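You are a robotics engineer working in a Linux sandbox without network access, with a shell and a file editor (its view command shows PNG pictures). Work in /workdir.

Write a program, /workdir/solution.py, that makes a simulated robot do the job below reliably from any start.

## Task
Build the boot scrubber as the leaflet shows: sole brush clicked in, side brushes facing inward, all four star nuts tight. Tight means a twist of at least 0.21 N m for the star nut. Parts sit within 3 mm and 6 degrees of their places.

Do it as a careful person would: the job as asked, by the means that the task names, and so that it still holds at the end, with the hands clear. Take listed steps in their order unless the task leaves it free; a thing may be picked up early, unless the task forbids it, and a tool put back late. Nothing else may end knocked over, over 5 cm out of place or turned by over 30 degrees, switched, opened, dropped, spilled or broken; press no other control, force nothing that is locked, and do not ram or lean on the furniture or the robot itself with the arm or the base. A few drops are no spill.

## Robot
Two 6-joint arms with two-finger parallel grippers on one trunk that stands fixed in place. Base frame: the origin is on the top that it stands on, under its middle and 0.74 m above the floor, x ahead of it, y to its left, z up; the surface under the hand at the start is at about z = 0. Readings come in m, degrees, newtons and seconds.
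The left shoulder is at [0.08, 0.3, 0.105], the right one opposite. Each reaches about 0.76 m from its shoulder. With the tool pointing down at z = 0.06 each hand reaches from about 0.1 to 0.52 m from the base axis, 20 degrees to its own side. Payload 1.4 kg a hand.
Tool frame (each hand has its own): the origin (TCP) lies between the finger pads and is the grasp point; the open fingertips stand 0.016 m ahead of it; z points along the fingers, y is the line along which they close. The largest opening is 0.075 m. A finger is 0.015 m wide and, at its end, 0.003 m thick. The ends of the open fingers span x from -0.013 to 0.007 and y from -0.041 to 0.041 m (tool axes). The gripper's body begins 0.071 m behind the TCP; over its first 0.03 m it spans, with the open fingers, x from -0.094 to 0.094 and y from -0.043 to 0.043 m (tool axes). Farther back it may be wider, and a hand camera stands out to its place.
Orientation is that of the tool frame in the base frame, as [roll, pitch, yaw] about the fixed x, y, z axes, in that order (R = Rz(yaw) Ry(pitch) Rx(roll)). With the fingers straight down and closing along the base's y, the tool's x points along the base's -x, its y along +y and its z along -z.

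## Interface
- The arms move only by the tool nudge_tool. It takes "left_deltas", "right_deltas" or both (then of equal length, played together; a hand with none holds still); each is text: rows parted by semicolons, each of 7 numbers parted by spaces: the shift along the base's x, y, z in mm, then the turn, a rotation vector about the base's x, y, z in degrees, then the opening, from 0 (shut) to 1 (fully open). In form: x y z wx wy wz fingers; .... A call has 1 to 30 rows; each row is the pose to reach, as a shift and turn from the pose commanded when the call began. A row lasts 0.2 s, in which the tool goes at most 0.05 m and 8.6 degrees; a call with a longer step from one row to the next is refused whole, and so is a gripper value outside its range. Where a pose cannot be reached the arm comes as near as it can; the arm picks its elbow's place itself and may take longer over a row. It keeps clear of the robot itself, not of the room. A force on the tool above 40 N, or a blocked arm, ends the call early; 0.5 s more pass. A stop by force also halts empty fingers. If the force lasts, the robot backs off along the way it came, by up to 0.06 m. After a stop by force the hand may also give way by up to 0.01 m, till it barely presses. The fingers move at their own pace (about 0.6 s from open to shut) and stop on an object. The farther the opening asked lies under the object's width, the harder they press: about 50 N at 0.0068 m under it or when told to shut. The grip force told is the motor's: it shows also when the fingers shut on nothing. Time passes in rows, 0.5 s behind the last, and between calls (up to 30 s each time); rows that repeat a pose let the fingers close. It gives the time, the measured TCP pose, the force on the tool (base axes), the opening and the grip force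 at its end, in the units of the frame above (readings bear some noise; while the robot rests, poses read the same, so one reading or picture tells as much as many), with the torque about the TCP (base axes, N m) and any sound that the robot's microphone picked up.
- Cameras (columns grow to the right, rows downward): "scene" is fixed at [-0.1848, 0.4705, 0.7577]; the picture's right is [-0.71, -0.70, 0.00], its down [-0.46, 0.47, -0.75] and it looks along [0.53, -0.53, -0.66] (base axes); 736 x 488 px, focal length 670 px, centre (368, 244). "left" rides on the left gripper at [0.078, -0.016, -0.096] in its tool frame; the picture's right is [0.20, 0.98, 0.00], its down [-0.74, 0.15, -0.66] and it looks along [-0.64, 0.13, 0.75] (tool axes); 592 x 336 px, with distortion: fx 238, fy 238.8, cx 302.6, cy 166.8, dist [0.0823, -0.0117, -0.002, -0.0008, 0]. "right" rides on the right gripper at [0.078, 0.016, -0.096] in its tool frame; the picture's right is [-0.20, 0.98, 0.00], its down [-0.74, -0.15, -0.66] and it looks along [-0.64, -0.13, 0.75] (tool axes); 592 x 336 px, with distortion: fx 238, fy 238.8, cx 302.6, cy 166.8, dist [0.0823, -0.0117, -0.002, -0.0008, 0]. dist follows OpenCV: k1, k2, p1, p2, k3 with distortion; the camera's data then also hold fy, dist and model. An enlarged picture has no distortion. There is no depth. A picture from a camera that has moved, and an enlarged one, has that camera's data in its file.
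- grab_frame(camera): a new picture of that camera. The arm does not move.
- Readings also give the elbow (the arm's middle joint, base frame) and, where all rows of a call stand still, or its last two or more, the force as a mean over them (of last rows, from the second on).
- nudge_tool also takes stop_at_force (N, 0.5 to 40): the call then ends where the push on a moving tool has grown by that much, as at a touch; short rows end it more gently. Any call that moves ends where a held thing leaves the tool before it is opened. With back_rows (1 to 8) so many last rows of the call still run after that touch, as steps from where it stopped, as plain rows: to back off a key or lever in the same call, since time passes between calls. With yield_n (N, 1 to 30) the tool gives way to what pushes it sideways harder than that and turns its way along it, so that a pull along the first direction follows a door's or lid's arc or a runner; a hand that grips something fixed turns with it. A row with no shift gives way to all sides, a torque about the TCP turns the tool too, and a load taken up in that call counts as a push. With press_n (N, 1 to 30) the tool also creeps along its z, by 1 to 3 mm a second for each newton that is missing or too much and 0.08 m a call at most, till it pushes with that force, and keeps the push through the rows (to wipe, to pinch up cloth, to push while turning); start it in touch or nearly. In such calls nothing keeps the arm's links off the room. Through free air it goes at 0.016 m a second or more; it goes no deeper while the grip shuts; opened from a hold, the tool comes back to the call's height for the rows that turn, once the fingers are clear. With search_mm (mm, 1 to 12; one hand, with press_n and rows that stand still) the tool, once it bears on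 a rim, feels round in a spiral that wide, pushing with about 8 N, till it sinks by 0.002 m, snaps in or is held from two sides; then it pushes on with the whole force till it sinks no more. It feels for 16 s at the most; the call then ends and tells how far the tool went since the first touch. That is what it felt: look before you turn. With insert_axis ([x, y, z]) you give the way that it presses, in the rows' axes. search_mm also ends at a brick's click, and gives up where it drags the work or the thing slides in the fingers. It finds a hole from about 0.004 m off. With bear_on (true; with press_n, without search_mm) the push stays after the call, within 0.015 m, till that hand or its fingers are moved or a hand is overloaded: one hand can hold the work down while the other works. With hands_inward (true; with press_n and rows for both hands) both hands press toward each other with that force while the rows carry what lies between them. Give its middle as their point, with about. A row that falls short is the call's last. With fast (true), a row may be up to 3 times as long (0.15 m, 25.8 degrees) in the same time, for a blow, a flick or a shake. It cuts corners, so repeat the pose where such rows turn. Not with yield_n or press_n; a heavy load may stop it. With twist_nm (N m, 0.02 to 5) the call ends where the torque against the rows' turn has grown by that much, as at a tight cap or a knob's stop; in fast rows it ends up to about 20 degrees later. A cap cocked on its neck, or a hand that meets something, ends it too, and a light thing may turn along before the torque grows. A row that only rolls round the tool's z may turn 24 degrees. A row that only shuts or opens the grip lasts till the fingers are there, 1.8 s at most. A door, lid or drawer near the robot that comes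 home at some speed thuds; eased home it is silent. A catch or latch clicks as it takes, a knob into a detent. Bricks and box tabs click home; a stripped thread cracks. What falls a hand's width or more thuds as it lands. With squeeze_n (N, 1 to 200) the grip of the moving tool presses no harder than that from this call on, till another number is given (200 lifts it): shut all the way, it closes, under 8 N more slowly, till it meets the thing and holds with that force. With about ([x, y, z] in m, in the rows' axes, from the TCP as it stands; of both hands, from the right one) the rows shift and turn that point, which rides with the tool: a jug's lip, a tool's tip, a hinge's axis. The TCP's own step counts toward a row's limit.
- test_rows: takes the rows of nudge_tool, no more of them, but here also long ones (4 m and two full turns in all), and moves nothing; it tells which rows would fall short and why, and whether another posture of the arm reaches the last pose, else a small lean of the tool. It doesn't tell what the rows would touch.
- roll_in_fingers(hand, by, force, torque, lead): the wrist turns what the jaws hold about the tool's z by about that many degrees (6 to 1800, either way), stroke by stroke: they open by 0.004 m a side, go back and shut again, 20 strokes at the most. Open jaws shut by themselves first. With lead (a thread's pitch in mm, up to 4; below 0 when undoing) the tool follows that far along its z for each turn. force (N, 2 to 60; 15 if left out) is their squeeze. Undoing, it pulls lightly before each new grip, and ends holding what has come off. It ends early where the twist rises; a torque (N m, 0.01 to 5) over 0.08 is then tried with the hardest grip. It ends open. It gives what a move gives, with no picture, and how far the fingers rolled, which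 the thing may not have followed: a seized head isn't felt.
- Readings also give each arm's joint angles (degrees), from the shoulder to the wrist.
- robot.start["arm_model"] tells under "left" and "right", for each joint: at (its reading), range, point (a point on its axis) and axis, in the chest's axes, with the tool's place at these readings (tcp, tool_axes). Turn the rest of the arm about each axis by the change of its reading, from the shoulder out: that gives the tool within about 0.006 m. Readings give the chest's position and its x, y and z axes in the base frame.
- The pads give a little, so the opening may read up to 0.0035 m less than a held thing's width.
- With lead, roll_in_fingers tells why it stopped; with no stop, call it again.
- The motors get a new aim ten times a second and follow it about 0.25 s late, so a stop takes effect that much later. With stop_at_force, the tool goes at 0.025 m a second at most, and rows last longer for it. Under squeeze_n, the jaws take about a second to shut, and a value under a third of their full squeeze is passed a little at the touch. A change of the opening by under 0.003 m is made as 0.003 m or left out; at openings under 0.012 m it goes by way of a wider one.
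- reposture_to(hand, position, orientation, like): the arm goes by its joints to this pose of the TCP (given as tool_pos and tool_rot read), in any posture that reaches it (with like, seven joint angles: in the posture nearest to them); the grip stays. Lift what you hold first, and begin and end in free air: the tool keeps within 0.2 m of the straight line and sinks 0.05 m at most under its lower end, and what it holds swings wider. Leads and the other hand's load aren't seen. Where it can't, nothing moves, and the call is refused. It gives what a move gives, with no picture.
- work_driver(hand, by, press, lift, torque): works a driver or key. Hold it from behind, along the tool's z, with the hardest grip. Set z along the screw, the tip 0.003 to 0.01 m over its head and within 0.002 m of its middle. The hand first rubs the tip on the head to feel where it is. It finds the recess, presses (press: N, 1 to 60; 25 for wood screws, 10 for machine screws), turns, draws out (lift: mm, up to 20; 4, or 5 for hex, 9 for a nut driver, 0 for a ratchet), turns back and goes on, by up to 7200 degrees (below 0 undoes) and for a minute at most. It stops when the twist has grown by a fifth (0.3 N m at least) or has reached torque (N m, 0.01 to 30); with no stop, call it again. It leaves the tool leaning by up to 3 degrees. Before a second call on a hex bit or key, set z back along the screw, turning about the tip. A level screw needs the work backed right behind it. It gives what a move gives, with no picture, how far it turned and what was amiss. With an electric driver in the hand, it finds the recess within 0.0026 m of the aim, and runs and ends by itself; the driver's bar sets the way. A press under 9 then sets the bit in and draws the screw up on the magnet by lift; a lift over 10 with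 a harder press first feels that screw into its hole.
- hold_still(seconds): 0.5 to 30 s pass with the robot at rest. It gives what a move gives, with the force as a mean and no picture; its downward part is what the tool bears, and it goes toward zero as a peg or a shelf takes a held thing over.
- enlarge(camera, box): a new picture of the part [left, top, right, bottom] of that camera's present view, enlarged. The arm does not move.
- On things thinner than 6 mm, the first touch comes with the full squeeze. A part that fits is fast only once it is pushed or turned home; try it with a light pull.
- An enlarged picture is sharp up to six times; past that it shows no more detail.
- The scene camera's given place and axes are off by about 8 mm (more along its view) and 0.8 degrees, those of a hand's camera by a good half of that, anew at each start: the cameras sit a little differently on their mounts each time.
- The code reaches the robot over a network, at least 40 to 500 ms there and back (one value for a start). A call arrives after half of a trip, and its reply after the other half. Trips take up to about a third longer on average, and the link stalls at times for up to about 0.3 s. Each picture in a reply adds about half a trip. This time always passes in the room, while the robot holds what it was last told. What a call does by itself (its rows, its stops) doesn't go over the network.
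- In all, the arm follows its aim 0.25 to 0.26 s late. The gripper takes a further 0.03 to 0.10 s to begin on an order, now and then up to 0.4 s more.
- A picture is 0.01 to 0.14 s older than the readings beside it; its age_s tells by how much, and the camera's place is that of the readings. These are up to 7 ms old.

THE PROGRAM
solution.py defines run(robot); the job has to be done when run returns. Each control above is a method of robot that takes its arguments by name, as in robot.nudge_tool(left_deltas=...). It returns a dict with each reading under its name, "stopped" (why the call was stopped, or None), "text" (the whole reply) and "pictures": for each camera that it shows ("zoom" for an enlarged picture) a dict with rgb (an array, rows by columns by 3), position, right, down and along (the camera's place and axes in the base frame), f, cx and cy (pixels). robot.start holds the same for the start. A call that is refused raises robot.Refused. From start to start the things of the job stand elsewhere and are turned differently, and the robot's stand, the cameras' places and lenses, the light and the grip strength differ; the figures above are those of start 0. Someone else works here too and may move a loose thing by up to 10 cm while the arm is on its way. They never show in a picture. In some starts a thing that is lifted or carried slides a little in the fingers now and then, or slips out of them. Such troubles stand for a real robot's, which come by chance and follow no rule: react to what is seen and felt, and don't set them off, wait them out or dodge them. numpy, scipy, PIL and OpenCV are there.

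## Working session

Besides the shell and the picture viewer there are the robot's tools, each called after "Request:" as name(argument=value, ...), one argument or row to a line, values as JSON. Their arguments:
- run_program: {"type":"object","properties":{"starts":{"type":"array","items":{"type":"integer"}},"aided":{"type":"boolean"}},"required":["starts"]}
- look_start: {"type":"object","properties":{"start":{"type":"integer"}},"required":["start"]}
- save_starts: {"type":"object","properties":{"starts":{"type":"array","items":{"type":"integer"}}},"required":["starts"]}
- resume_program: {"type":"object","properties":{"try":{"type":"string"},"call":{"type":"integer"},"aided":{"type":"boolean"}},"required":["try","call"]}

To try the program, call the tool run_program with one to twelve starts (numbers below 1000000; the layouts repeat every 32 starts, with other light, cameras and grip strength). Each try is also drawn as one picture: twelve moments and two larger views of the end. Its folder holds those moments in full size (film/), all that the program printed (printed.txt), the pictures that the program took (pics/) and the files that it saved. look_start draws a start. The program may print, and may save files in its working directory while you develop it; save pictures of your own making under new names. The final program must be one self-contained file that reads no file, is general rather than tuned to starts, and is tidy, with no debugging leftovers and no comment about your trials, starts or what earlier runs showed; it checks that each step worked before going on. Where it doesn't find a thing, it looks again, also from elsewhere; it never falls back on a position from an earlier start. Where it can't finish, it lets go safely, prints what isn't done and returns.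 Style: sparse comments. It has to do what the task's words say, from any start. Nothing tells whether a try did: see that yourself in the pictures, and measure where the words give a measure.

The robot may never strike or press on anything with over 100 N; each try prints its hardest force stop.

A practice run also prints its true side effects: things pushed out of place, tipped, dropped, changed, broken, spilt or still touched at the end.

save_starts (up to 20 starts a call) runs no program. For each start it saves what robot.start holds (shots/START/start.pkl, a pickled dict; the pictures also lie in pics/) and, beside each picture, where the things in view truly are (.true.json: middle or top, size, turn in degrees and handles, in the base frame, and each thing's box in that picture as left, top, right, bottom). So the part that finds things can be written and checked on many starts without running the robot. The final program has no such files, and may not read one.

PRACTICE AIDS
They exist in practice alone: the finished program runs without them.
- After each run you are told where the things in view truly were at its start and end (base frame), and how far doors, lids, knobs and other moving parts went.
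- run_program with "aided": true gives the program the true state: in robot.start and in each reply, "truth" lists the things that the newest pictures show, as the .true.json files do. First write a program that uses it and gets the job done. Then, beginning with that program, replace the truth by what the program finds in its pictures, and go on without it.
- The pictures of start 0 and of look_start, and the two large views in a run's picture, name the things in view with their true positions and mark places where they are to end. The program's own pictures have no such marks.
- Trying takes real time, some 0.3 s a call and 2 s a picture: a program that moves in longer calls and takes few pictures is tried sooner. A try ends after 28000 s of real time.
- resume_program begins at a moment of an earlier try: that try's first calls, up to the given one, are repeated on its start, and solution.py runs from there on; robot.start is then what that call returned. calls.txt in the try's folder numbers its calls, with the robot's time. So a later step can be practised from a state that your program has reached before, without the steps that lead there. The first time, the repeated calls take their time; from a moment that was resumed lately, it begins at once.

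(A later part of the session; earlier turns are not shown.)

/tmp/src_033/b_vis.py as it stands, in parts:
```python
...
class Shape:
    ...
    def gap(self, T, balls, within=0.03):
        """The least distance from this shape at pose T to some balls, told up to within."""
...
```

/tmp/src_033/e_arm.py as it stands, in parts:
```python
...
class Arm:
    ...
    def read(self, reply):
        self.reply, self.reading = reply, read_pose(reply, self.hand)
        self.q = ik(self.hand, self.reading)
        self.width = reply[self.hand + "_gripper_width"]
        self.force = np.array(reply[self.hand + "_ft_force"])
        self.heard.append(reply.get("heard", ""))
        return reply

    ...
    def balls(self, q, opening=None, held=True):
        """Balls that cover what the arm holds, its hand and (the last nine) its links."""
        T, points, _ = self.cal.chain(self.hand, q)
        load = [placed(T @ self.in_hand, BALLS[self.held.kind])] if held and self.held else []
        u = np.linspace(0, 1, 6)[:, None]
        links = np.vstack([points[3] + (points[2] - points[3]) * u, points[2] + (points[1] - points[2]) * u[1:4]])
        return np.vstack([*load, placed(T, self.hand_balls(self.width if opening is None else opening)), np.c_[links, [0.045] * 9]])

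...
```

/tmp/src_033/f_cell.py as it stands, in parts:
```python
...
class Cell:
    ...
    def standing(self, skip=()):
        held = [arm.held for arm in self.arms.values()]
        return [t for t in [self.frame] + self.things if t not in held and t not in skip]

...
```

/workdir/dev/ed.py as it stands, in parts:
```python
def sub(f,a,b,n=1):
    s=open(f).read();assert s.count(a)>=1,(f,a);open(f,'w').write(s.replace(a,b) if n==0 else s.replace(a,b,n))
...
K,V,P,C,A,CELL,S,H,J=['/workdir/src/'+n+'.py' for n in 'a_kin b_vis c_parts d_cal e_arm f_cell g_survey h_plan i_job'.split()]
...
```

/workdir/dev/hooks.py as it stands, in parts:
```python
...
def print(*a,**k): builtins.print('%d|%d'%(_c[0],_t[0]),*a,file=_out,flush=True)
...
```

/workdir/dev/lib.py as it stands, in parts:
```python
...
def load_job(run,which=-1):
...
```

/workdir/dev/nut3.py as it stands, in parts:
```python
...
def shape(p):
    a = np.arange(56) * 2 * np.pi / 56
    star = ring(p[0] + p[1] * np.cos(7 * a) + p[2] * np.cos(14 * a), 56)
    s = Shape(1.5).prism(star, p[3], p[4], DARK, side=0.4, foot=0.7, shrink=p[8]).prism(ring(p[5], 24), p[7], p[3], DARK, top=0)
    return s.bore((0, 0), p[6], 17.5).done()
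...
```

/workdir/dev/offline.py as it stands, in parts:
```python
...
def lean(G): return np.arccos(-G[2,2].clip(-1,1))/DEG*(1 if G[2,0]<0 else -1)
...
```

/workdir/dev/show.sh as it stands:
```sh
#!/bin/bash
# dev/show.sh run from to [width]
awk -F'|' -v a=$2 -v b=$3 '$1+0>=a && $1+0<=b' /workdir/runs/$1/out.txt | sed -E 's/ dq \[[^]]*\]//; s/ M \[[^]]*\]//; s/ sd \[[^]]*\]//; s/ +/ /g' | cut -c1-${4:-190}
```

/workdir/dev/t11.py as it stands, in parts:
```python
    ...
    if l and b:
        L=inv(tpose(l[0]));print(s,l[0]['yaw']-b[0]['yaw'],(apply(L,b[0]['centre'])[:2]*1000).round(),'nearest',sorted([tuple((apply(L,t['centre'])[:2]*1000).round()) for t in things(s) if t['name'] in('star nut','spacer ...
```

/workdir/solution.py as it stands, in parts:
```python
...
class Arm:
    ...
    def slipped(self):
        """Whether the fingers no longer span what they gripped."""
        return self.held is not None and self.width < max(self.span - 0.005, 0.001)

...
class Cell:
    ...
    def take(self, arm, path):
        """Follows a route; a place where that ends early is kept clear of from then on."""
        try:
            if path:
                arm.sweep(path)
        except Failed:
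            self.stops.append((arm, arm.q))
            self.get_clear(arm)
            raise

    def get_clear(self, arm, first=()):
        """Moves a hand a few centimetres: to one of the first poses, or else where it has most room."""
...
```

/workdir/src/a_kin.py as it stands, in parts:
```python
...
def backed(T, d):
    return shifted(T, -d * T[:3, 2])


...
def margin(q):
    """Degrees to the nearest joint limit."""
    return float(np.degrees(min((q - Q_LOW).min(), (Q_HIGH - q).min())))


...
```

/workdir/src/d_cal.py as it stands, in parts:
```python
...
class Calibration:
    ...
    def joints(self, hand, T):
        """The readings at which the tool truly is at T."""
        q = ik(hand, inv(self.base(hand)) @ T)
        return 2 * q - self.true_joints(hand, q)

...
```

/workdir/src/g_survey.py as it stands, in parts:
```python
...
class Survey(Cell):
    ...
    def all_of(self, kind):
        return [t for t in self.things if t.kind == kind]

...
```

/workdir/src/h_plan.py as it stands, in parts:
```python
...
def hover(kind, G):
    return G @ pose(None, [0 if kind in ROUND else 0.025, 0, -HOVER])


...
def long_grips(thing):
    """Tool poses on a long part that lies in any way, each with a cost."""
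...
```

```bash
cd /workdir && cat > dev/tow3.py <<'EOF'
exec(open('/workdir/dev/offline.py').read())
job=load_job('031_start190',345);thing=job.all_of('scraper bar')[0];arm=job.arms['left']
gs=long_grips(thing);print(len(gs))
seen=0
for g,c in gs:
    G=thing.T@g;q=job.cal.joints('left',G)
    if margin(q)<1.5 or abs(g[0,3])<.04: continue
    out=[]
    for T in (G,backed(G,.02),backed(G,.045),hover(thing.kind,G)):
        q=job.cal.joints('left',T);b=arm.balls(q,.055,False)
        gaps=sorted((round(t.shape.gap(t.T,b)*1000,1),t.kind) for t in job.standing())
        out.append((round(margin(q)),gaps[0],round((b[:,2]-b[:,3]+.006*(b[:,3]<.003)).min()*1000,1)))
    print(np.round(g[:3,3]*1000),round(lean(G)),out[0],out[1],out[3])
EOF
OMP_NUM_THREADS=1 python3 dev/tow3.py | sed 's/np.float64//g' | head -40
```

```text
198
[ 45. -13.  22.] 44 (2, ((-6.7), 'sleeve'), (6.4)) (-6, ((-7.9), 'sleeve'), (20.9)) (-20, ((10.6), 'sleeve'), (33.5))
[ 45. -12.  22.] 53 (9, ((-10.3), 'scraper bar'), (-7.6)) (2, ((-22.6), 'sleeve'), (4.5)) (-9, ((3.1), 'sleeve'), (10.3))
[ 45. -11.  22.] 62 (14, ((-13.8), 'scraper bar'), (-31.1)) (7, ((-16.7), 'sleeve'), (-21.8)) (-5, ((-2.9), 'sleeve'), (-23.8))
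[ 58. -13.  22.] 44 (3, ((4.5), 'scraper bar'), (6.5)) (-5, ((-2.2), 'sleeve'), (21.0)) (-19, ((6.1), 'sleeve'), (33.8))
[ 58. -12.  22.] 53 (11, ((-13.6), 'scraper bar'), (-7.5)) (4, ((-10.2), 'sleeve'), (4.6)) (-6, ((-9.8), 'sleeve'), (10.4))
[ 58. -11.  22.] 62 (17, ((-16.7), 'scraper bar'), (-31.0)) (10, ((-13.1), 'scraper bar'), (-21.6)) (-1, ((-6.0), 'sleeve'), (-23.7))
[ 45. -13.  22.] -44 (11, ((-4.2), 'stand'), (-12.6)) (6, ((-2.0), 'sleeve'), (1.9)) (-10, ((8.3), 'sleeve'), (46.3))
[ 45. -14.  22.] -35 (6, ((-2.7), 'sleeve'), (3.4)) (0, ((-0.5), 'sleeve'), (19.8)) (-21, ((26.0), 'sleeve'), (63.4))
[ 58. -13.  22.] -44 (13, ((-8.5), 'stand'), (-12.4)) (8, ((-2.9), 'sleeve'), (2.0)) (-8, ((9.0), 'sleeve'), (46.5))
[ 58. -14.  22.] -35 (7, ((3.1), 'stand'), (3.5)) (1, ((3.4), 'sleeve'), (19.9)) (-21, ((28.4), 'sleeve'), (63.5))
```

```bash
cd /workdir && for r in runs/02[358]_* runs/03[13]_*; do n=$(grep -c "TROUBLE.*\(left the tool\|has slipped\|has slid\)" $r/out.txt); t=$(grep -c TROUBLE $r/out.txt); e=$(grep -c "is built" $r/out.txt); echo "$(basename $r) slips $n troubles $t built $e"; done | awk '$3>0 || $7==0 || $5>1'; dev/show.sh 033_start135 455 470 170; dev/show.sh 033_start135 515 530 170; dev/show.sh 033_start135 775 790 170
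```

```text
023_start1 slips 1 troubles 2 built 1
023_start32 slips 0 troubles 24 built 0
023_start39 slips 0 troubles 24 built 0
023_start40 slips 0 troubles 24 built 0
023_start44 slips 0 troubles 4 built 1
023_start54 slips 0 troubles 4 built 1
023_start55 slips 0 troubles 24 built 0
025_start71 slips 1 troubles 6 built 0
025_start75 slips 1 troubles 6 built 0
025_start80 slips 0 troubles 0 built 0
025_start93 slips 0 troubles 6 built 1
025_start94 slips 0 troubles 7 built 0
028_start133 slips 0 troubles 2 built 1
028_start137 slips 1 troubles 6 built 0
028_start138 slips 4 troubles 11 built 1
031_start163 slips 0 troubles 8 built 0
031_start167 slips 0 troubles 5 built 0
031_start171 slips 1 troubles 8 built 0
031_start173 slips 0 troubles 2 built 1
031_start190 slips 2 troubles 8 built 0
033_start135 slips 1 troubles 3 built 1
033_start164 slips 0 troubles 0 built 0
033_start171 slips 0 troubles 3 built 1
033_start190 slips 1 troubles 6 built 0
033_start36 slips 0 troubles 1 built 0
455|1111 grip right at [ 517.04 -287.96 26.23] err [-0.78 -0.15 -1.8 ] F [-1.5 0. 1. ] w 28.1
456|1114 glide right at [ 516.9 -288.02 52.12] err [-0.91 -0.21 -5.92] F [ 0.6 0. -0.5] w 28.1
457|1114 held sup 0.63 97 views 1 x [-0.38 -0.19 0.67 0. 0.23 0.12] cpu 0.5
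457|1114 STEP deliver cpu 121
458|1117 ! stopped stopped in row 6 (right hand): the held thing left the tool; the commanded pose is now the measured one
458|1117 get_clear right 0
463|1128 TROUBLE stopped in row 6 (right hand): the held thing left the tool; the commanded pose is now the measured one
464|1129 grip right at [ 464.14 -183.59 116.79] err [-0.2 -0.1 -0.3] F [1.3 0.6 0.9] w 0.0
465|1130 grip right at [ 464.14 -183.39 116.69] err [-0.2 0.1 -0.41] F [ 1.7 -0.1 1.5] w 14.1
465|1130 get_clear right 1
466|1132 glide right at [ 452.55 -192.32 154.78] err [ 0.76 -2.36 0.24] F [-0.4 0.4 -0.3] w 14.1
467|1132 frame scene sup 0.77 1021 x [-0.22 0.07 0.19 0.01 -0.02 -0. ] 
467|1132 STEP survey_again (array([ 0.47, -0.18, 0.11]),)
515|1242 trim right at [ 450.57 -133.07 18.63] err [ 1.08 -0.78 0.89] F [-0.1 -0.4 2.6] w 54.0
516|1243 grip right at [ 450.47 -132.77 18.61] err [ 0.98 -0.48 0.87] F [-0.9 0.3 1.8] w 28.1
517|1246 glide right at [ 450.37 -130.96 42.29] err [ 0.88 1.33 -5.45] F [-0.4 0.2 -0.7] w 28.1
518|1246 held sup 0.70 89 views 1 x [ 0.16 -0.26 0.41 -0.15 -0.28 -0.34] cpu 0.5
518|1246 STEP deliver cpu 133
518|1246 STEP set_aside cpu 133
518|1246 DETOUR nut right cost 0.0 lean 21 skew 0 open 0 [ 386.5 -332.08 15.71] cpu 4.0
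520|1254 held sup 0.74 181 views 2 x [ 0.83 -0.55 1.19 -0.48 -0.83 -0.57] cpu 0.7
521|1258 settle right at [ 377.48 -329.63 39.45] err [ 1.57 0.16 -0.47] F [ 0.1 0.4 -0.2] w 28.1
522|1261 glide right at [ 375.55 -329.95 19.38] err [-0.35 -0.16 1.45] F [-0.7 0.4 3.1] w 28.1
523|1262 grip right at [ 375.56 -329.45 19.38] err [-0.34 0.34 1.45] F [ 0.4 -0.2 0.4] w 42.2
524|1265 glide right at [ 364.77 -329.23 49.37] err [ 0.46 0.35 -1.57] F [-0.1 0. 0.2] w 42.2
524|1265 STEP fetch cpu 138
524|1265 PLAN nut [ 378.07 -329.68 16.36] tilt 90 seat 0 right cost 2.8 lean 35 skew 0 open 54 cpu 2.4
526|1270 grip right at [ 343.02 -316.44 67.18] err [ 2.08 -0.89 -0.59] F [ 0.4 -0.4 0.3] w 54.4
528|1270 thing nut sup 0.37 120 x [-3.06 -4.56 0.77 -3.58 2.4 -2.48]
528|1270 TROUBLE the nut isn't where it was
529|1272 grip right at [ 342.92 -316.44 67.09] err [ 1.98 -0.89 -0.69] F [ 1.8 -0.1 0.4] w 54.4
530|1274 grip right at [ 342.82 -316.54 66.99] err [ 1.87 -0.99 -0.79] F [ 1.1 -0.5 0.9] w 68.4
776|1970 held sup 0.56 251 views 2 x [ 1.8 0.41 0.05 -0. -0.2 -1.55] cpu 0.8
778|1979 settle right at [382.95 167.75 46.39] err [ 1.22 -0.39 4.47] F [ 5.1 2.7 -0.1] w 28.5
779|1981 glide right at [382.67 167.12 23.27] err [ 0.94 -1.02 3.35] F [ 0. 0.3 -0.7] w 28.5
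780|1983 grip right at [383.47 167.34 23.47] err [ 1.74 -0.81 3.54] F [-2. -1.9 0.8] w 42.5
781|1985 glide right at [390.24 146.66 41.03] err [ 0.24 -0.75 -5.86] F [ 3.1 2.3 -1.1] w 42.5
781|1985 STEP fetch cpu 186
781|1985 PLAN nut [377.57 173.94 17.75] tilt 101 seat 3 left cost 2.8 lean 40 skew 0 open 54 cpu 0.4
785|2000 grip left at [347.76 210.5 63.28] err [-0.65 5.71 -0.47] F [1.8 0.1 0.7] w 54.0
786|2000 thing stand sup 0.85 145 x [-0.49 0.16 -0.15 -0.04 -0.04 0.15]
787|2000 thing nut sup 0.34 120 x [ 2. -5.3 1.8 -6.53 -2.18 -1.62]
787|2000 TROUBLE the nut isn't where it was
788|2002 grip left at [347.66 210.4 63.28] err [-0.75 5.61 -0.47] F [0.5 0.5 0.1] w 54.0
789|2004 grip left at [347.66 210.39 63.28] err [-0.75 5.6 -0.47] F [0.9 0.4 0.7] w 68.1
790|2004 frame scene sup 0.70 1028 x [ 0.32 -0.22 0.11 0. 0. 0.06] 
790|2004 STEP survey_again (array([0.38, 0.17, 0.02]),)
```

```bash
cd /workdir && cat > /tmp/e.py <<'EOF'
exec(open('/workdir/dev/ed.py').read())
sub(CELL,'''            self.stops.append((arm, arm.q))
            self.get_clear(arm)
''','''            if not arm.slipped():
                self.stops.append((arm, arm.q))
                self.get_clear(arm)
''')
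EOF
python3 /tmp/e.py; ./build.sh; cat > dev/unused.py <<'EOF'
import ast,re,collections
src=open('/workdir/solution.py').read();tree=ast.parse(src)
uses=collections.Counter()
for n in ast.walk(tree):
    if isinstance(n,ast.Name) and isinstance(n.ctx,ast.Load): uses[n.id]+=1
    if isinstance(n,ast.Attribute) and isinstance(n.ctx,ast.Load): uses[n.attr]+=1
for n in ast.walk(tree):
    if isinstance(n,(ast.FunctionDef,ast.ClassDef)) and not uses[n.name] and not n.name.startswith('__'): print('def',n.name,n.lineno)
    if isinstance(n,ast.Attribute) and isinstance(n.ctx,ast.Store) and not uses[n.attr]: print('attr',n.attr,n.lineno)
    if isinstance(n,ast.alias) and not uses[(n.asname or n.name)]: print('import',n.name)
    if isinstance(n,ast.FunctionDef):
        loads={m.id for m in ast.walk(n) if isinstance(m,ast.Name) and isinstance(m.ctx,ast.Load)}
        for a in n.args.args:
            if a.arg not in loads and a.arg!='self': print('arg',n.name,a.arg)
        for m in ast.walk(n):
            if isinstance(m,ast.Name) and isinstance(m.ctx,ast.Store) and m.id not in loads and m.id!='_': print('local',n.name,m.id)
for n in tree.body:
    if isinstance(n,ast.Assign):
        for m in ast.walk(n):
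            if isinstance(m,ast.Name) and isinstance(m.ctx,ast.Store) and not uses[m.id]: print('global',m.id)
print(max(map(len,src.splitlines())),sum(len(l)>140 for l in src.splitlines()))
EOF
python3 dev/unused.py; cat src/a_kin.py | head -112; cat src/d_cal.py
```

```text
2616 solution.py
156 7
"""Builds the boot scrubber: sole brush, scraper bar, spacer sleeves, side brushes, star nuts."""
from collections import defaultdict, namedtuple
from contextlib import suppress
from copy import copy
from functools import lru_cache, partial
from itertools import islice, permutations

import cv2
import numpy as np
from scipy.linalg import block_diag
from scipy.spatial import ConvexHull
from scipy.spatial.distance import cdist
from scipy.spatial.transform import Rotation

HANDS = ("left", "right")
UP = np.array([0.0, 0.0, 1.0])
DEG = np.pi / 180


def rot(v):
    return cv2.Rodrigues(np.asarray(v, float))[0]


def rotvec(R):
    v = np.array([R[2, 1] - R[1, 2], R[0, 2] - R[2, 0], R[1, 0] - R[0, 1]]) / 2
    sin, cos = np.linalg.norm(v), (np.trace(R) - 1) / 2
    return v * np.arctan2(sin, cos) / max(sin, 1e-12) if cos > -0.9 else Rotation.from_matrix(R).as_rotvec()


def rz(a):
    c, s = np.cos(a), np.sin(a)
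    return np.array([[c, -s, 0], [s, c, 0], [0, 0, 1.0]])


def ry(a):
    c, s = np.cos(a), np.sin(a)
    return np.array([[c, 0, s], [0, 1.0, 0], [-s, 0, c]])


def rx(a):
    c, s = np.cos(a), np.sin(a)
    return np.array([[1.0, 0, 0], [0, c, -s], [0, s, c]])


def pose(R=None, p=(0, 0, 0)):
    T = np.eye(4)
    if R is not None:
        T[:3, :3] = R
    T[:3, 3] = p
    return T


def inv(T):
    return pose(T[:3, :3].T, -T[:3, :3].T @ T[:3, 3])


def apply(T, P):
    return np.asarray(P, float) @ T[:3, :3].T + T[:3, 3]


def unit(v):
    v = np.asarray(v, float)
    return v / (np.linalg.norm(v, axis=-1, keepdims=True) + 1e-12)


def wrap(a):
    return (a + np.pi) % (2 * np.pi) - np.pi


def ramp(x, a, b):
    return np.clip((x - a) / (b - a), 0, 1)


def twist(x):
    return pose(rot(x[3:6]), x[:3])


def untwist(T):
    return np.r_[T[:3, 3], rotvec(T[:3, :3])]


def shifted(T, d):
    return pose(T[:3, :3], T[:3, 3] + d)


def backed(T, d):
    return shifted(T, -d * T[:3, 2])


def between(A, B, u):
    return pose(rot(u * rotvec(B[:3, :3] @ A[:3, :3].T)) @ A[:3, :3], A[:3, 3] + u * (B[:3, 3] - A[:3, 3]))


def apart(A, B):
    """Distance and angle between two poses."""
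    cos = (np.sum(A[:3, :3] * B[:3, :3]) - 1) / 2
    return np.linalg.norm(A[:3, 3] - B[:3, 3]), np.arccos(np.clip(cos, -1, 1))


def yaw_of(T):
    return np.arctan2(T[1, 0] - T[0, 1], T[0, 0] + T[1, 1])


# ---------------------------------------------------------------- arm geometry

BASE = {"left": np.array([0.06, 0.3, 0.105]), "right": np.array([0.06, -0.3, 0.105])}
Q_LOW = np.radians([-148, -88, 22, -88, -88, -118])
Q_HIGH = np.radians([148, 118, 175, 88, 88, 118])
FLANGE = np.array([[0, 0, 1.0], [0, 1, 0], [-1, 0, 0]])
FORE = np.hypot(0.245, 0.06)
FORE_TILT = np.arctan2(0.06, 0.245)



# ---------------------------------------------------------------- calibration

PLAY = np.radians([-0.13, -0.04, 0, -0.03, -0.07, -0.07])
SLOP = np.radians([0.06, 0.04, 0.04, 0.07, 0.07, 0.07])


def adjoint(T):
    R, (x, y, z) = T[:3, :3], T[:3, 3]
    return np.block([[R, np.array([[0, -z, y], [z, 0, -x], [-y, x, 0]]) @ R], [np.zeros((3, 3)), R]])


def levers(q):
    fore = FORE * np.cos(q[1] + q[2] - np.pi / 2 - FORE_TILT)
    return np.array([0.264 * np.sin(q[1]) + 0.75 * fore, fore])


class Calibration:
    """The errors of the cameras and arms, from sightings of landmarks.

    Each arm has joint offsets (6), a base shift (3), a camera mount error (6), sag (2) and a base tilt (2).
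    Each landmark has a place (x, y, yaw), known by its index in x; the frame's is 0.
    """

    SLOT = {"scene": 3, "left": 9, "right": 28}

    def __init__(self, start):
        self.scene = View(start["pictures"]["scene"], 1).T
        self.mount = {h: inv(read_pose(start, h)) @ View(start["pictures"][h], 1).T for h in HANDS}
        arm = np.r_[np.radians([0.8, 0.8, 0.8, 4, 1.5, 4]), [0.011] * 3, 0.0025, 0.0025, 0.006, [0.3 * DEG] * 3,
                    0.012, 0.017, [0.25 * DEG] * 2]
        self.cov = np.diag(np.r_[0.05, 0.05, 0.2, 0.006, 0.006, 0.012, [0.6 * DEG] * 3, arm, arm] ** 2)
        self.x = np.r_[np.zeros(9), np.tile(np.r_[np.zeros(15), 0.017, 0.03, 0, -0.85 * DEG], 2)]
        self.sightings = []
        self.settle()

    def settle(self):
        """Folds the sightings so far into the prior."""
        self.mean, self.prior, self.sightings = self.x.copy(), np.linalg.inv(self.cov), []

    def new_landmark(self, place):
        self.x = np.r_[self.x, place[:2, 3], yaw_of(place)]
        self.mean = np.r_[self.mean, self.x[-3:]]
        self.cov = block_diag(self.cov, np.diag([0.008, 0.008, 0.03]) ** 2)
        self.prior = block_diag(self.prior, np.diag([2500, 2500, 100]))
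        return len(self.x) - 3

    def loosen(self, spread, place=None):
        """Allows for the frame having shifted."""
        if place is not None:
            self.x[:3] = *place[:2, 3], yaw_of(place)
        self.cov[:3, :3] += np.diag([spread, spread, spread * 8]) ** 2
        self.settle()

    def sight_fingers(self, hand, views):
        """Finds how a hand's camera sits, from its pictures of the open fingers."""
        k = slice(self.SLOT[hand] + 9, self.SLOT[hand] + 15)
        A = adjoint(self.mount[hand])
        for view in views:
            view.T, view.hides = self.mount[hand], []
        fit = best_fit([A[:, 2] * d for d in np.arange(-3, 4) * 0.006], views, FINGER_OUTLINE, np.eye(4),
                       A @ self.cov[k, k] @ A.T, [0.008, 0.005, 0.003, 0.002, 0.001, 0.001, 0.001])
        if fit.support > 0.5:
            self.mount[hand] = inv(fit.T) @ self.mount[hand]
            self.cov[k, k] = np.diag(np.r_[0.0002, 0.0002, 0.0006, [0.08 * DEG] * 3] ** 2)
            self.settle()
        return fit

    def place(self, mark=0):
        return pose(rz(self.x[mark + 2]), [*self.x[mark:mark + 2], 0])

    def errors(self, hand):
        return self.x[self.SLOT[hand]:][:19]

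    def true_joints(self, hand, q):
        p = self.errors(hand)
        return q + p[:6] + np.r_[0, p[15:17] * levers(q), 0, 0, 0]

    def base(self, hand):
        p = self.errors(hand)
        R = rx(p[17]) @ ry(p[18])
        return pose(R, BASE[hand] - R @ BASE[hand] + p[6:9])

    def chain(self, hand, q):
        """The true tool pose, joint points and joint axes at these readings."""
        B, (T, points, axes) = self.base(hand), chain(hand, self.true_joints(hand, q))
        return B @ T, apply(B, points), axes @ B[:3, :3].T

    def tool(self, hand, q):
        return self.base(hand) @ fk(hand, self.true_joints(hand, q))

    def joints(self, hand, T):
        """The readings at which the tool truly is at T."""
        q = ik(hand, inv(self.base(hand)) @ T)
        return 2 * q - self.true_joints(hand, q)

    def eye(self, hand):
        return self.mount[hand] @ twist(self.errors(hand)[9:15])

    def camera(self, name, q=None):
        """A camera's pose, how it moves with the parameters, and its unexplained spread (twists in the room)."""
        J, k = np.zeros((6, len(self.x))), self.SLOT[name]
        if name == "scene":
            C = self.scene @ twist(self.x[3:9])
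            J[:, 3:9] = adjoint(C)
            return C, J, np.zeros((6, 6))
        T, points, axes = self.chain(name, q)
        C, joints = T @ self.eye(name), np.c_[np.cross(points, axes), axes].T
        foot = adjoint(pose(None, points[0]))
        J[:, k:k + 19] = np.c_[joints, foot[:, :3], adjoint(C), joints[:, 1:3] * levers(q), foot[:, 3:5]]
        return C, J, joints * SLOP ** 2 @ joints.T

    def expected(self, name, q, mark=0):
        """A landmark's pose in a camera, how it moves with the parameters and its unexplained spread."""
        C, J, slop = self.camera(name, q)
        F = self.place(mark)
        A = adjoint(inv(F))
        J = -A @ J
        J[:2, mark:mark + 2], J[5, mark + 2] = F[:2, :2].T, 1
        rough = [0.0007] * 3 + [0.012, 0.012, 0.003] if mark else [0.00015] * 3 + [0.0007] * 3
        return inv(C) @ F, J, A @ slop @ A.T + np.diag(rough) ** 2

    def spread(self, name, q, mark=0):
        _, J, noise = self.expected(name, q, mark)
        return J @ self.cov @ J.T + noise

    def add(self, name, q, M, info, mark=0):
        self.sightings.append((name, q, mark, M, np.linalg.inv(info + np.eye(6) * 25)))
        for softness in (400, 100, 25):
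            H, g = self.prior.copy(), self.prior @ (self.x - self.mean)
            for name, q, mark, M, cov in self.sightings:
                expected, J, noise = self.expected(name, q, mark)
                r, W = untwist(inv(M) @ expected), np.linalg.inv(cov + noise)
                if softness < 400 or M is not self.sightings[-1][3]:
                    W = W / (1 + r @ W @ r / softness)
                H += J.T @ W @ J
                g += J.T @ W @ r
            self.cov = np.linalg.inv(H)
            self.x = self.x - self.cov @ g
```

```bash
cd /workdir && cat src/b_vis.py
```

```text
# ---------------------------------------------------------------- pictures and shapes

GREEN, WOOD, DARK, METAL, HOLE = range(5)


def sample(img, uv):
    flat = np.ascontiguousarray(uv.reshape(-1, 2), np.float32)
    grid = np.pad(flat, ((0, -len(flat) % 512), (0, 0))).reshape(-1, 512, 2)
    out = cv2.remap(img, grid, None, cv2.INTER_LINEAR, borderMode=cv2.BORDER_REPLICATE)
    return out.reshape(-1, *img.shape[2:])[:len(flat)].reshape(uv.shape[:-1] + img.shape[2:])


def grey_balance(rgb):
    """Channel gains that make the table neutral."""
    px = cv2.blur(rgb, (5, 5))[::3, ::3].reshape(-1, 3).astype(np.float32) + 4
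    px = px[(px.mean(1) > 70) & (px.max(1) < 250)]
    log = np.log(px) - np.log(px).mean(1, keepdims=True)
    mid = np.zeros(3)
    for width in (0.1, 0.07, 0.05, 0.035, 0.025, 0.025):
        w = np.exp(-0.5 * ((log - mid) ** 2).sum(1) / width ** 2) + 1e-12
        mid = w @ log / w.sum()
    return np.exp(-mid).astype(np.float32)


class View:
    """A picture with its lens; T is the camera's pose, hides are shapes (with poses) in the way."""

    def __init__(self, pic, gains):
        axes = np.array([pic["right"], pic["down"], pic["along"]], float).T
        u, _, vt = np.linalg.svd(axes)
        self.T = pose(u @ vt, pic["position"])
        self.f = np.array([pic["f"], pic.get("fy", pic["f"])], float)
        self.c = np.array([pic["cx"], pic["cy"]], float) - 0.5
        self.dist = np.array(pic["dist"], float) if "dist" in pic else None
        self.rgb, self.gains = pic["rgb"], gains
        self.size = np.array(self.rgb.shape[1::-1])
        self.hides, self.free = [], None

    @lru_cache(maxsize=8)
    def maps(self):
        """Smoothed colour, and how much each pixel looks like each material."""
        img = cv2.GaussianBlur(self.rgb.astype(np.float32) * self.gains, (0, 0), 0.8)
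        r, g, b = cv2.split(np.log(img + 6))
        green = ramp(g - np.maximum(r, b * 0.5 + r * 0.5), 0.03, 0.09) * ramp(img[..., 1] - img[..., 0], 2, 5)
        wood = ramp(r - b, 0.2, 0.4) * ramp(g - b, 0.08, 0.2)
        dark = ramp(img.mean(2), 145, 105) * (1 - green) * (1 - wood)
        return img, cv2.merge([green, wood, dark])

    def pixels(self, Pc):
        xy = Pc[..., :2] / np.maximum(Pc[..., 2:], 1e-4)
        if self.dist is not None:
            k1, k2, p1, p2, k3 = self.dist
            x, y = xy[..., 0], xy[..., 1]
            r2 = np.minimum(x * x + y * y, 3.0)
            k = 1 + r2 * (k1 + r2 * (k2 + r2 * k3))
            xy = np.stack([x * k + 2 * p1 * x * y + p2 * (r2 + 2 * x * x),
                           y * k + p1 * (r2 + 2 * y * y) + 2 * p2 * x * y], -1)
        return xy * self.f + self.c

    def project(self, P):
        return self.pixels(apply(inv(self.T), P))

    def rays(self, uv):
        xy = (np.asarray(uv, float) - self.c) / self.f
        if self.dist is not None:
            xy = cv2.undistortPoints(xy.reshape(-1, 1, 2), np.eye(3), self.dist).reshape(xy.shape)
        return np.concatenate([xy, np.ones_like(xy[..., :1])], -1) @ self.T[:3, :3].T

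    def on_plane(self, uv, z):
        d = self.rays(uv)
        return self.T[:3, 3] + d * ((z - self.T[2, 3]) / np.minimum(d[..., 2:], -1e-3))

    def inside(self, uv, border=3):
        return ((uv > border) & (uv < self.size - 1 - border)).all(-1)


def ring(r, n=40, centre=(0, 0)):
    a = np.arange(n) * 2 * np.pi / n
    return np.c_[np.cos(a), np.sin(a)] * np.reshape(r, (-1, 1)) + centre


def rect(x0, x1, y0, y1):
    (x0, x1), (y0, y1) = sorted((x0, x1)), sorted((y0, y1))
    return np.array([[x0, y0], [x1, y0], [x1, y1], [x0, y1]], float)


def rounded(hx, hy, r):
    a = np.linspace(0, np.pi / 2, 9)
    return np.vstack([np.c_[np.cos(a + k * np.pi / 2), np.sin(a + k * np.pi / 2)] * r + [sx * (hx - r), sy * (hy - r)]
                      for k, (sx, sy) in enumerate(((1, 1), (-1, 1), (-1, -1), (1, -1)))])


class Shape:
    """Edge samples and convex solids of a thing; the builders take mm."""

    def __init__(self, step=3.0):
        self.step = step
        self.rows, self.solids, self.hulls, self.cores = [], [], [], np.zeros((0, 3))

    def edge(self, a, b, n1, n2, smooth, stuff, weight):
        n = max(1, round(np.linalg.norm(b - a) / self.step))
        for u in (np.arange(n) + 0.5) / n if weight else ():
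            self.rows.append([*(a + (b - a) * u) / 1000, *unit(b - a), *n1, *n2, smooth, stuff, weight])

    def solid(self, points, shrink=0.3):
        points = np.array(points, float) / 1000
        planes = ConvexHull(points).equations
        planes = planes[np.unique(planes.round(5), axis=0, return_index=True)[1]]
        self.solids.append((planes, shrink / 1000))
        self.hulls.append(points)
        return self

    def prism(self, poly, z0, z1, stuff, top=1.0, side=1.0, foot=1.0, shrink=0.3):
        nxt = np.roll(poly, -1, 0)
        normals = np.c_[unit((nxt - poly)[:, ::-1] * [1, -1]), np.zeros(len(poly))]
        for i, (a, b, n) in enumerate(zip(poly, nxt, normals)):
            self.edge(np.r_[a, z1], np.r_[b, z1], UP, n, 0, stuff, top)
            self.edge(np.r_[b, z0], np.r_[a, z0], -UP, n, 0, stuff, foot)
            self.edge(np.r_[a, z0], np.r_[a, z1], normals[i - 1], n, len(poly) > 8, stuff, side)
        hull = poly[np.unique((poly @ ring(1, 16).T + 1e-6 * poly @ ring(1, 16)[:, ::-1].T).argmax(0))]
        hull = poly if len(poly) <= 8 else hull
        return self.solid([[*p, z] for p in hull for z in (z0, z1)], shrink)

    def bore(self, centre, r, z, facing=1, weight=1.5):
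        poly = ring(r, 20, centre)[::facing]
        for a, b in zip(poly, np.roll(poly, -1, 0)):
            self.edge(np.r_[a, z], np.r_[b, z], UP * facing, np.zeros(3), 0, HOLE, weight)
        return self

    def core(self, look, xs, ys, zs):
        """Inner points that have this look from any side."""
        self.look, self.cores = look, np.array([[x, y, z] for x in xs for y in ys for z in zs]) / 1000
        return self

    def done(self):
        rows = np.array(self.rows).reshape(-1, 15)
        self.P, self.D, self.n1, self.n2 = (rows[:, i:i + 3] for i in (0, 3, 6, 9))
        self.smooth, self.stuff, self.weight = rows[:, 12] > 0, rows[:, 13].astype(int), rows[:, 14]
        self.corners = np.vstack(self.hulls)
        self.low, self.high = self.corners.min(0), self.corners.max(0)
        self.middle = (self.low + self.high) / 2
        self.boxes = np.array([[h.min(0), h.max(0)] for h in self.hulls])
        return self

    def gap(self, T, balls, within=0.03):
        """The least distance from this shape at pose T to some balls, told up to within."""
        P, r = apply(inv(T), balls[:, :3]), balls[:, 3]
        near = (np.maximum(self.low - P, P - self.high).max(1) - r) < within
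        P, r, least = P[near], r[near], within
        for (planes, _), (low, high) in zip(self.solids, self.boxes) if len(P) else ():
            boxed = np.linalg.norm(np.maximum(np.maximum(low - P, P - high), 0), axis=1)
            near = boxed - r < least
            if near.any():
                d = (P[near] @ planes[:, :3].T + planes[:, 3]).max(1)
                least = min(least, (np.where(d > 0, np.maximum(d, boxed[near]), d) - r[near]).min())
        return least

    def blocks(self, eye, P):
        """Which of the points P this shape hides from eye (both in its own frame)."""
        hit = np.zeros(len(P), bool)
        for planes, shrink in self.solids:
            at = planes[:, :3] @ eye + planes[:, 3] + shrink
            slope = (P - eye) @ planes[:, :3].T
            t = -at / np.where(np.abs(slope) < 1e-12, 1e-12, slope)
            enter = np.where(slope < 0, t, 0).max(1)
            leave = np.where(slope >= 0, t, 1).min(1)
            hit |= np.maximum(enter, 0) < np.minimum(leave, 1)
        return hit

    def seen_from(self, eye):
        """Indices of the visible samples, their tangents with the solid on the left, and which are outlines."""
        a = ((eye - self.P) * self.n1).sum(1) > 0
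        b = ((eye - self.P) * self.n2).sum(1) > 0
        i = np.flatnonzero(np.where(self.smooth, a != b, a | b))
        i = i[~self.blocks(eye, self.P[i])]
        return i, self.D[i] * np.where(a[i], 1, -1)[:, None], (a != b)[i]


def joined(parts):
    """One shape made of several, each given with its pose and the weight of its edges."""
    s = Shape()
    for part, T, weight in parts:
        turned = [v @ T[:3, :3].T for v in (part.D, part.n1, part.n2)]
        rows = np.column_stack([apply(T, part.P), *turned, part.smooth, part.stuff, part.weight * weight])
        s.rows += list(rows[rows[:, -1] > 0])
        s.solids += [(planes @ inv(T), shrink) for planes, shrink in part.solids]
        s.hulls += [apply(T, hull) for hull in part.hulls]
    return s.done()


def blackness(view, uv):
    light = ramp(sample(view.maps()[0], uv).mean(-1), 90, 55)
    return light * (1 - sample(view.maps()[1], uv)[..., GREEN])


def woodiness(view, uv):
    return np.maximum(sample(view.maps()[1], uv)[..., WOOD], blackness(view, uv))


def hidden(view, P, hides):
    out = np.zeros(len(P), bool)
    for shape, T in hides:
        G = inv(T)
        eye, middle = apply(G, view.T[:3, 3]), shape.middle
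        Q = apply(G, P)
        d = unit(Q - eye)
        close = np.linalg.norm(np.cross(middle - eye, d), axis=1) < np.linalg.norm(shape.high - middle) + 0.003
        close &= ~out
        if close.any():
            out[close] = shape.blocks(eye, Q[close])
    return out


def edge_profiles(view, shape, T, reach, hides=()):
    """Edge strength along the normals of a shape at pose T."""
    M = inv(view.T) @ T
    i, D, outline = shape.seen_from(inv(M)[:3, 3])
    Pc = apply(M, shape.P[i])
    uv = view.pixels(Pc)
    keep = (Pc[:, 2] > 0.02) & view.inside(uv)
    if view.free is not None and keep.any():
        keep &= sample(view.free, uv) > 0.5
    keep[keep] = ~hidden(view, apply(T, shape.P[i[keep]]), [*view.hides, *hides])
    i, D, outline, Pc, uv = i[keep], D[keep], outline[keep], Pc[keep], uv[keep]
    if not len(i):
        return None
    along = unit(view.pixels(Pc + 1e-4 * D @ M[:3, :3].T) - uv)
    out = along[:, ::-1] * [-1, 1]
    img, stuffs = view.maps()
    at = uv[:, None] + out[:, None] * np.arange(-reach - 4, reach + 5)[:, None]
    colour = sum(sample(img, at + along[:, None] * s) for s in (-1.5, 0, 1.5)) / 3
    grad = (colour[:, 4:-2] - colour[:, 2:-4]) / (colour[:, 3:-3].mean(2, keepdims=True) * 0.5 + 60)
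    sharp = np.sqrt((grad ** 2).sum(2) + 3 * ((grad - grad.mean(2, keepdims=True)) ** 2).sum(2))
    stuff = shape.stuff[i]
    like = np.take_along_axis(sample(stuffs, at), np.minimum(stuff, DARK)[:, None, None], 2)[..., 0]
    inner, outer = like[:, :-6], like[:, 6:]
    trust = np.where(outline[:, None], inner * (1 - 0.6 * outer), 0.6 * inner * outer)
    trust[stuff == METAL] = 0.8
    trust[stuff == HOLE] = 1
    trust *= (grad.mean(2) > 0) | ~((stuff == HOLE) | (stuff == DARK) & outline)[:, None]
    trust *= view.inside(at[:, 3:-3], 1)
    return dict(i=i, uv=uv, out=out, sharp=sharp, trust=trust)


def match_edges(view, shape, T, reach, hides=()):
    """For each visible sample of the shape, the nearest convincing edge."""
    e = edge_profiles(view, shape, T, reach, hides)
    if e is None:
        return None
    s = e["sharp"]
    mid = s[:, 1:-1]
    offsets = np.arange(-reach, reach + 1)
    worth = mid / (mid + 0.12) * ramp(mid, 0.025, 0.07) * e["trust"][:, 1:-1] * (mid >= s[:, :-2]) * (mid > s[:, 2:])
    k = (worth * np.exp(-0.7 * (offsets / reach) ** 2)).argmax(1)
    n = np.arange(len(k))
    a, b, c = s[n, k], s[n, k + 1], s[n, k + 2]
    shift = offsets[k] + np.clip(0.5 * (a - c) / np.minimum(a - 2 * b + c, -1e-6), -0.5, 0.5)
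    return dict(P=shape.P[e["i"]], uv=e["uv"] + e["out"] * shift[:, None], out=e["out"],
                worth=worth[n, k], weight=shape.weight[e["i"]])


def filling(view, shape, T, hides):
    """How fully a shape's inner points look as they should, from 0 to 1."""
    P = apply(T, shape.cores)
    Pc = apply(inv(view.T), P)
    uv = view.pixels(Pc)
    shown = (Pc[:, 2] > 0.02) & view.inside(uv) & ~hidden(view, P, [*view.hides, *hides])
    return ramp(shape.look(view, uv[shown]).mean(), 0.3, 0.85) if shown.sum() > 2 else 1.0


class Fit:
    """Fits a shape's pose to the edges in some views, from a guess T with the given spread (in its own frame).

    reaches are the search ranges in metres, round by round. support is the share of edges that were found.
    """

    def __init__(self, views, shape, T, spread, reaches, hides=(), start=None):
        spread = np.asarray(spread, float)
        prior = np.linalg.inv(spread) if spread.ndim == 2 else np.diag(spread ** -2)
        x = np.zeros(6) if start is None else np.array(start, float)
        self.T, self.x, self.info, self.support, self.count = T @ twist(x), x, np.zeros((6, 6)), 0.0, 0
        for reach in reaches:
            parts = [p for p in (self.rows(v, shape, reach, hides) for v in views) if p is not None]
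            if not parts:
                self.support = 0.0
                break
            r, J, scale, weight, worth = (np.concatenate(c) for c in zip(*parts))
            dx = np.zeros(6)
            for shrink in (2.0, 1.4, 1.0, 0.8, 0.7, 0.7):
                w = weight * worth / (1 + ((r + J @ dx) / (scale * shrink)) ** 2) ** 2 / (1.5 * scale) ** 2
                self.info = (J.T * w) @ J
                dx = -np.linalg.solve(prior + self.info, prior @ self.x + (J.T * w) @ r)
            self.T = self.T @ twist(dx)
            self.x = untwist(inv(T) @ self.T)
            near = np.exp(-0.5 * ((r + J @ dx) / np.maximum(scale, 1.2)) ** 2)
            self.support = float((weight * ramp(worth, 0, 0.3) * near).sum() / (weight.sum() + 10))
            self.count = len(r)
        self.cov = np.linalg.inv(prior + self.info)
        if len(shape.cores):
            self.support *= np.mean([filling(view, shape, self.T, hides) for view in views])

    def rows(self, view, shape, reach, hides):
        M = inv(view.T) @ self.T
        depth = max(np.linalg.norm(apply(M, shape.middle)), 0.08)
        px = int(np.clip(reach * view.f[0] / depth, 3, 60))
        m = match_edges(view, shape, self.T, px, hides)
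        if m is None:
            return None
        moved = np.array([apply(M @ twist(d), m["P"]) for d in np.vstack([np.zeros(6), np.eye(6) * 1e-5])])
        r = ((view.pixels(moved) - m["uv"]) * m["out"]).sum(2)
        return r[0], (r[1:] - r[0]).T / 1e-5, np.full(len(r[0]), max(0.35 * px, 0.9)), m["weight"], m["worth"]


def best_fit(starts, *args):
    return max((Fit(*args, start=x) for x in starts), key=lambda fit: fit.support)
```

```bash
cd /workdir && cat src/fz_tumbled.py; sed -n 1,146p src/g_survey.py
```

```text
# ---------------------------------------------------------------- a part that lies any way up

def longest(kind):
    """A thing's longest side, as a vector in its own frame."""
    size = SHAPES[kind].high - SHAPES[kind].low
    return np.eye(3)[size.argmax()] * size.max()


def faces(kind):
    """The rotations that lay a part on one of its long sides."""
    R = Rotation.create_group("O").as_matrix().round()
    return R[R[:, 2] @ longest(kind) == 0]


@lru_cache
def boxed(kind):
    """A coarse stand-in for a part, made of boxes."""
    s = Shape(longest(kind).max() * 1000 / 6)
    for low, high in SHAPES[kind].boxes * ([800, 800, 1000] if kind == "sleeve" else 1000):
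        s.prism(rect(low[0], high[0], low[1], high[1]), low[2], high[2], METAL)
    return s.done()


def masked(view, known, near):
    """A copy of a view in which the robot and the edges of known things don't count."""
    view = copy(view)
    view.scale = view.f[0] / np.linalg.norm(near - view.T[:3, 3])
    uv = np.stack(np.meshgrid(*[np.arange(3, n, 6) for n in view.size]), -1)
    screens = [(t.shape, t.T) for t in known if t.kind in ("leaflet", "wall")]
    free = ~hidden(view, view.on_plane(uv.reshape(-1, 2), near[2]), view.hides + screens)
    free = cv2.erode(cv2.resize(np.float32(free).reshape(uv.shape[:2]), tuple(view.size)), np.ones((9, 9)))
    for thing in known:
        e = edge_profiles(view, thing.shape, thing.T, 1)
        for u in e["uv"].astype(int) if e else ():
            cv2.circle(free, tuple(u), int(0.003 * view.scale + 2), 0, -1)
    view.free = free
    return view


def stray_edges(view):
    """The edges of a masked view, by their doubled angles, and where there could be any."""
    img = np.log(view.maps()[0] + 30)
    gx, gy = cv2.Sobel(img, -1, 1, 0), cv2.Sobel(img, -1, 0, 1)
    cos, sin = (gy * gy - gx * gx).sum(2), -2 * (gx * gy).sum(2)
    full = np.hypot(cos, sin) + 0.1
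    return cv2.merge([cos / full, sin / full, full / full]) * view.free[..., None]


def smeared(field, px):
    field = cv2.GaussianBlur(field, (0, 0), px)
    size = np.hypot(field[..., :1], field[..., 1:2]) + 1e-6
    field[..., :2] *= np.tanh(size * max(px / 2, 1)) / size
    field[[0, -1]] = field[:, [0, -1]] = 0
    return field


def likeness(fields, box, R, p):
    """How well a box shape lies along the edges, at each of these rotations and middles."""
    total, count = 0, 0.5 * len(box.P)
    P, D, n1, n2 = (np.float32(v) for v in (box.P - box.middle, box.D, box.n1, box.n2))
    for view, field in fields:
        M = inv(view.T)
        Rc, pc = np.float32(M[:3, :3] @ R).transpose(0, 2, 1), np.float32(apply(M, p))[:, None]
        Pc, Dc, eye = P @ Rc + pc, D @ Rc, -(Rc @ pc.transpose(0, 2, 1))[..., 0]
        shown = (eye @ n1.T > (P * n1).sum(1)) | (eye @ n2.T > (P * n2).sum(1))
        u, v = (Dc[..., k] * Pc[..., 2] - Pc[..., k] * Dc[..., 2] for k in (0, 1))
        cos, sin, free = np.moveaxis(sample(field, view.pixels(Pc)), 2, 0)
        total = total + (shown * (cos * (u * u - v * v) + sin * 2 * u * v) / (u * u + v * v + 1e-12)).sum(1)
        count = count + (shown * free).sum(1)
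    return total / count


def rummage(kind, near, spread, views, rng):
    """Rough poses of a part near a point: many random ones, each led to the edges about it."""
    box, length, n = boxed(kind), longest(kind).max(), int(20000 + 8e6 * spread ** 2)
    arms = np.linalg.norm((box.high - box.middle) * (1 - np.eye(3)), axis=1)

    def turned(v):
        return Rotation.from_rotvec(v).as_matrix()

    def lowest(R):
        return -((box.corners - box.middle) @ R[:, 2].T).min(0)

    R = turned(np.outer(rng.uniform(0, 2 * np.pi, n), UP)) @ turned(rng.normal(0, 0.3, (n, 3)) * rng.integers(2, size=(n, 1)))
    R = R @ rng.choice(faces(kind), n)
    p = np.c_[near[:2] + rng.normal(0, spread, (n, 2)), lowest(R) + rng.choice([0, 0, 0, 0.008, 0.015, 0.015, 0.03, 0.06], n)]
    edges = [stray_edges(view) for view in views]
    for blur, keep, tries in (0.022, 2000, 12), (0.015, 1000, 16), (0.01, 400, 24), (0.005, 200, 30):
        blur *= np.sqrt(length)
        fields = [(view, smeared(field, blur * view.scale)) for view, field in zip(views, edges)]
        score = np.concatenate([likeness(fields, box, R[k:k + 2000], p[k:k + 2000]) for k in range(0, len(p), 2000)])
        R, p, score = (v[np.argsort(-score)[:keep]] for v in (R, p, score))
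        for _ in range(tries):
            S, q = R @ turned(rng.normal(0, 0.7 * blur, (keep, 3)) / arms), p + rng.normal(0, 0.7 * blur, (keep, 3))
            q[:, 2] = np.maximum(q[:, 2], lowest(S) - 0.002)
            new = likeness(fields, box, S, q)
            better = new > score
            R[better], p[better], score[better] = S[better], q[better], new[better]
    best = []
    for k in np.argsort(-score):
        if all(np.linalg.norm(p[k] - p[j]) > 0.01 for j in best):
            best.append(k)
    return [pose(R[k], p[k] - R[k] @ box.middle) for k in best[:5]]


# ---------------------------------------------------------------- finding things

CELL = 0.003
GRID = np.stack(np.meshgrid(np.arange(300) * CELL, np.arange(-260, 260) * CELL, indexing="ij"), -1)


def level(z, every=1):
    xy = GRID[every // 2::every, every // 2::every]
    return np.dstack([xy, np.full(xy.shape[:2], z)])


def sightliness(view, points, hides=(), enough=700):
    """How well a view shows these points, from 0 to 1."""
    P = points.reshape(-1, 3)
    Pc = apply(inv(view.T), P)
    ok = (Pc[:, 2] > 0.03) & view.inside(view.pixels(Pc))
    ok[ok] = ~hidden(view, P[ok], [*view.hides, *hides])
    far = np.linalg.norm(Pc, axis=1)
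    worth = np.minimum(view.f[0] / far / enough, 1) ** 2 * ramp((view.T[2, 3] - P[:, 2]) / far, 0.2, 0.6)
    return (ok * worth).reshape(points.shape[:-1])


def plan_view(views, z, feature, hides=()):
    """The mean of a picture feature over the grid at height z (one, or one for each place), and how well each place is seen."""
    total, weight = np.zeros((2, *GRID.shape[:2]), np.float32)
    P = level(z)
    for view in views:
        w = cv2.resize(sightliness(view, P[2::4, 2::4], hides), GRID.shape[1::-1])
        total += w * feature(view, view.project(P))
        weight += w
    return total / (weight + 1e-6), weight


def greenness(view, uv):
    return sample(view.maps()[1][..., GREEN], uv)


def darkness(view, uv):
    return cv2.blur(blackness(view, uv) * (1 - sample(view.maps()[1][..., WOOD], uv)), (3, 3))


def boredness(view, uv):
    """How much each place looks like a dark hole in a bright ring."""
    light = sample(view.maps()[0], uv).sum(2)
    rim = cv2.erode(light, np.uint8([[0, 1, 1, 1, 0], [1, 0, 0, 0, 1], [1, 0, 0, 0, 1], [1, 0, 0, 0, 1], [0, 1, 1, 1, 0]]))
    return cv2.GaussianBlur(cv2.dilate(ramp((rim - light) / (rim + 60), 0.04, 0.3), np.ones((5, 5))), (0, 0), 1)


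def sheen(view, uv, raised):
    """How much each place looks like bare metal: by its colour on other things, by its shading on the table."""
    light, neutral = sample(view.maps()[0], uv).mean(2), 1 - sample(view.maps()[1], uv)
    shading = np.abs(light - cv2.medianBlur(np.uint8(light.clip(0, 255)), 13)) / (light / 2 + 60)
    return np.where(raised, neutral[..., DARK], ramp(shading, 0.03, 0.15)) * neutral[..., GREEN] * neutral[..., WOOD]


def peaks(score, count, spacing, floor):
    score = score.copy()
    for _ in range(count):
        i, j = np.unravel_index(score.argmax(), score.shape)
        if score[i, j] < floor:
            return
        cv2.circle(score, (int(j), int(i)), int(spacing / CELL), -1, -1)
        yield i, j


def rectangles(plan, half, count, floor=0.1):
    """The poses at which a rectangle covers most of a plan view and leaves its rim bare."""
    n = int(np.hypot(*half) / CELL) + 6
    xy = np.stack(np.meshgrid(*[np.arange(-n, n + 1) * CELL] * 2, indexing="ij"), -1)
    yaws, scores = np.arange(0, np.pi, np.pi / 60), []
    for yaw in yaws:
        out = (np.abs(xy @ rz(yaw)[:2, :2]) - half).max(2)
        inner, rim = out < 0, (out > 0.003) & (out < 0.015)
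        scores.append(cv2.filter2D(plan.astype(np.float32), -1, inner / inner.sum() - rim / rim.sum()))
    best = np.argmax(scores, 0)
    return [pose(rz(yaws[best[at]]), [*GRID[at], 0]) for at in peaks(np.max(scores, 0), count, 0.5 * max(half), floor)]


def around(point, size):
    return point + np.vstack([np.eye(3), -np.eye(3)]) * size


def scatter(radius, spacing):
    """Points that fill a disc evenly."""
    k = np.arange(int(np.pi * (radius / spacing) ** 2))
    return np.c_[np.cos(k * 2.4), np.sin(k * 2.4)] * spacing * np.sqrt(k / np.pi)[:, None]


def resting(kind, R, at):
    """A part's pose with this rotation, its middle over a point and its lowest corner at that point's height."""
    shape = SHAPES[kind]
    return pose(R, [*(at[:2] - (R @ shape.middle)[:2]), at[2] - (shape.corners @ R[2]).min()])


def rests(kind, at, tilts):
    """The poses in which a small part can lie at a point."""
    return [resting(kind, rz(yaw * DEG) @ ry(-tilt * DEG) @ rz(spin * DEG), at) for tilt in tilts
            for yaw in (range(0, 360 if kind == "nut" else 180, 30) if tilt % 180 else [0])
            for spin in ((0, 17, 34) if kind == "nut" else [0])]


def levelled(kind, T):
    """A part's pose set level, if it leans by a few degrees only."""
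    up, middle = T[:3, np.abs(T[2, :3]).argmax()], SHAPES[kind].middle
    axis = np.cross(up, UP) * np.sign(up[2])
    R = rot(axis) @ T[:3, :3] if np.linalg.norm(axis) < (5 if kind in ROUND else 2) * DEG else T[:3, :3]
    return pose(R, apply(T, middle) - R @ middle)


def spread_about(T, middle, sizes):
    """A spread, given in the room's axes about a thing's middle, in the thing's own frame."""
    A = adjoint(inv(T) @ pose(None, apply(T, middle)))
    return A @ np.diag(np.square(sizes)) @ A.T


def extremes(kind, T):
    """Points round the middle and the ends of a thing at pose T."""
    return np.vstack([around(apply(T, SHAPES[kind].middle + longest(kind) * u), 0.012) for u in (-0.45, 0, 0.45)])


def footprint(thing, P, grow=0.0):
    """Which points lie in a thing's box, as seen from above."""
    turn = rz(np.arctan2(*thing.T[1::-1, np.abs(thing.T[2, :2]).argmin()]))
    corners, Q = (apply(thing.T, thing.shape.corners) @ turn)[:, :2], (P @ turn)[..., :2]
    return ((Q > corners.min(0) - grow) & (Q < corners.max(0) + grow)).all(-1)


def best_of(options, choose=max):
    return choose(options, key=lambda option: option[0])


LARGE = {
    "board": (woodiness, 0.008, (0.21, 0.0275)),
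    "sole brush": (blackness, 0.032, (0.023, 0.06)),
    "side brush": (woodiness, 0.025, (0.026, 0.088)),
    "stand": (woodiness, 0.008, (0.065, 0.03)),
}
PLAIN = {"board": 0.62, "sole brush": 0.57, "side brush": 0.72, "stand": 0.6, "scraper bar": 0.55, "nut": 0.68, "sleeve": 0.64}
NARROWING = [0.02, 0.012, 0.008, 0.005, 0.003, 0.002, 0.001, 0.001]
HOLDERS = ("board", "stand")
TILTS = {"sleeve": (0, 90), "nut": (0, 44, 90, 180)}
COUNT = {"board": 1, "sole brush": 1, "side brush": 2, "stand": 1, "scraper bar": 1, "nut": 4, "sleeve": 4}
```

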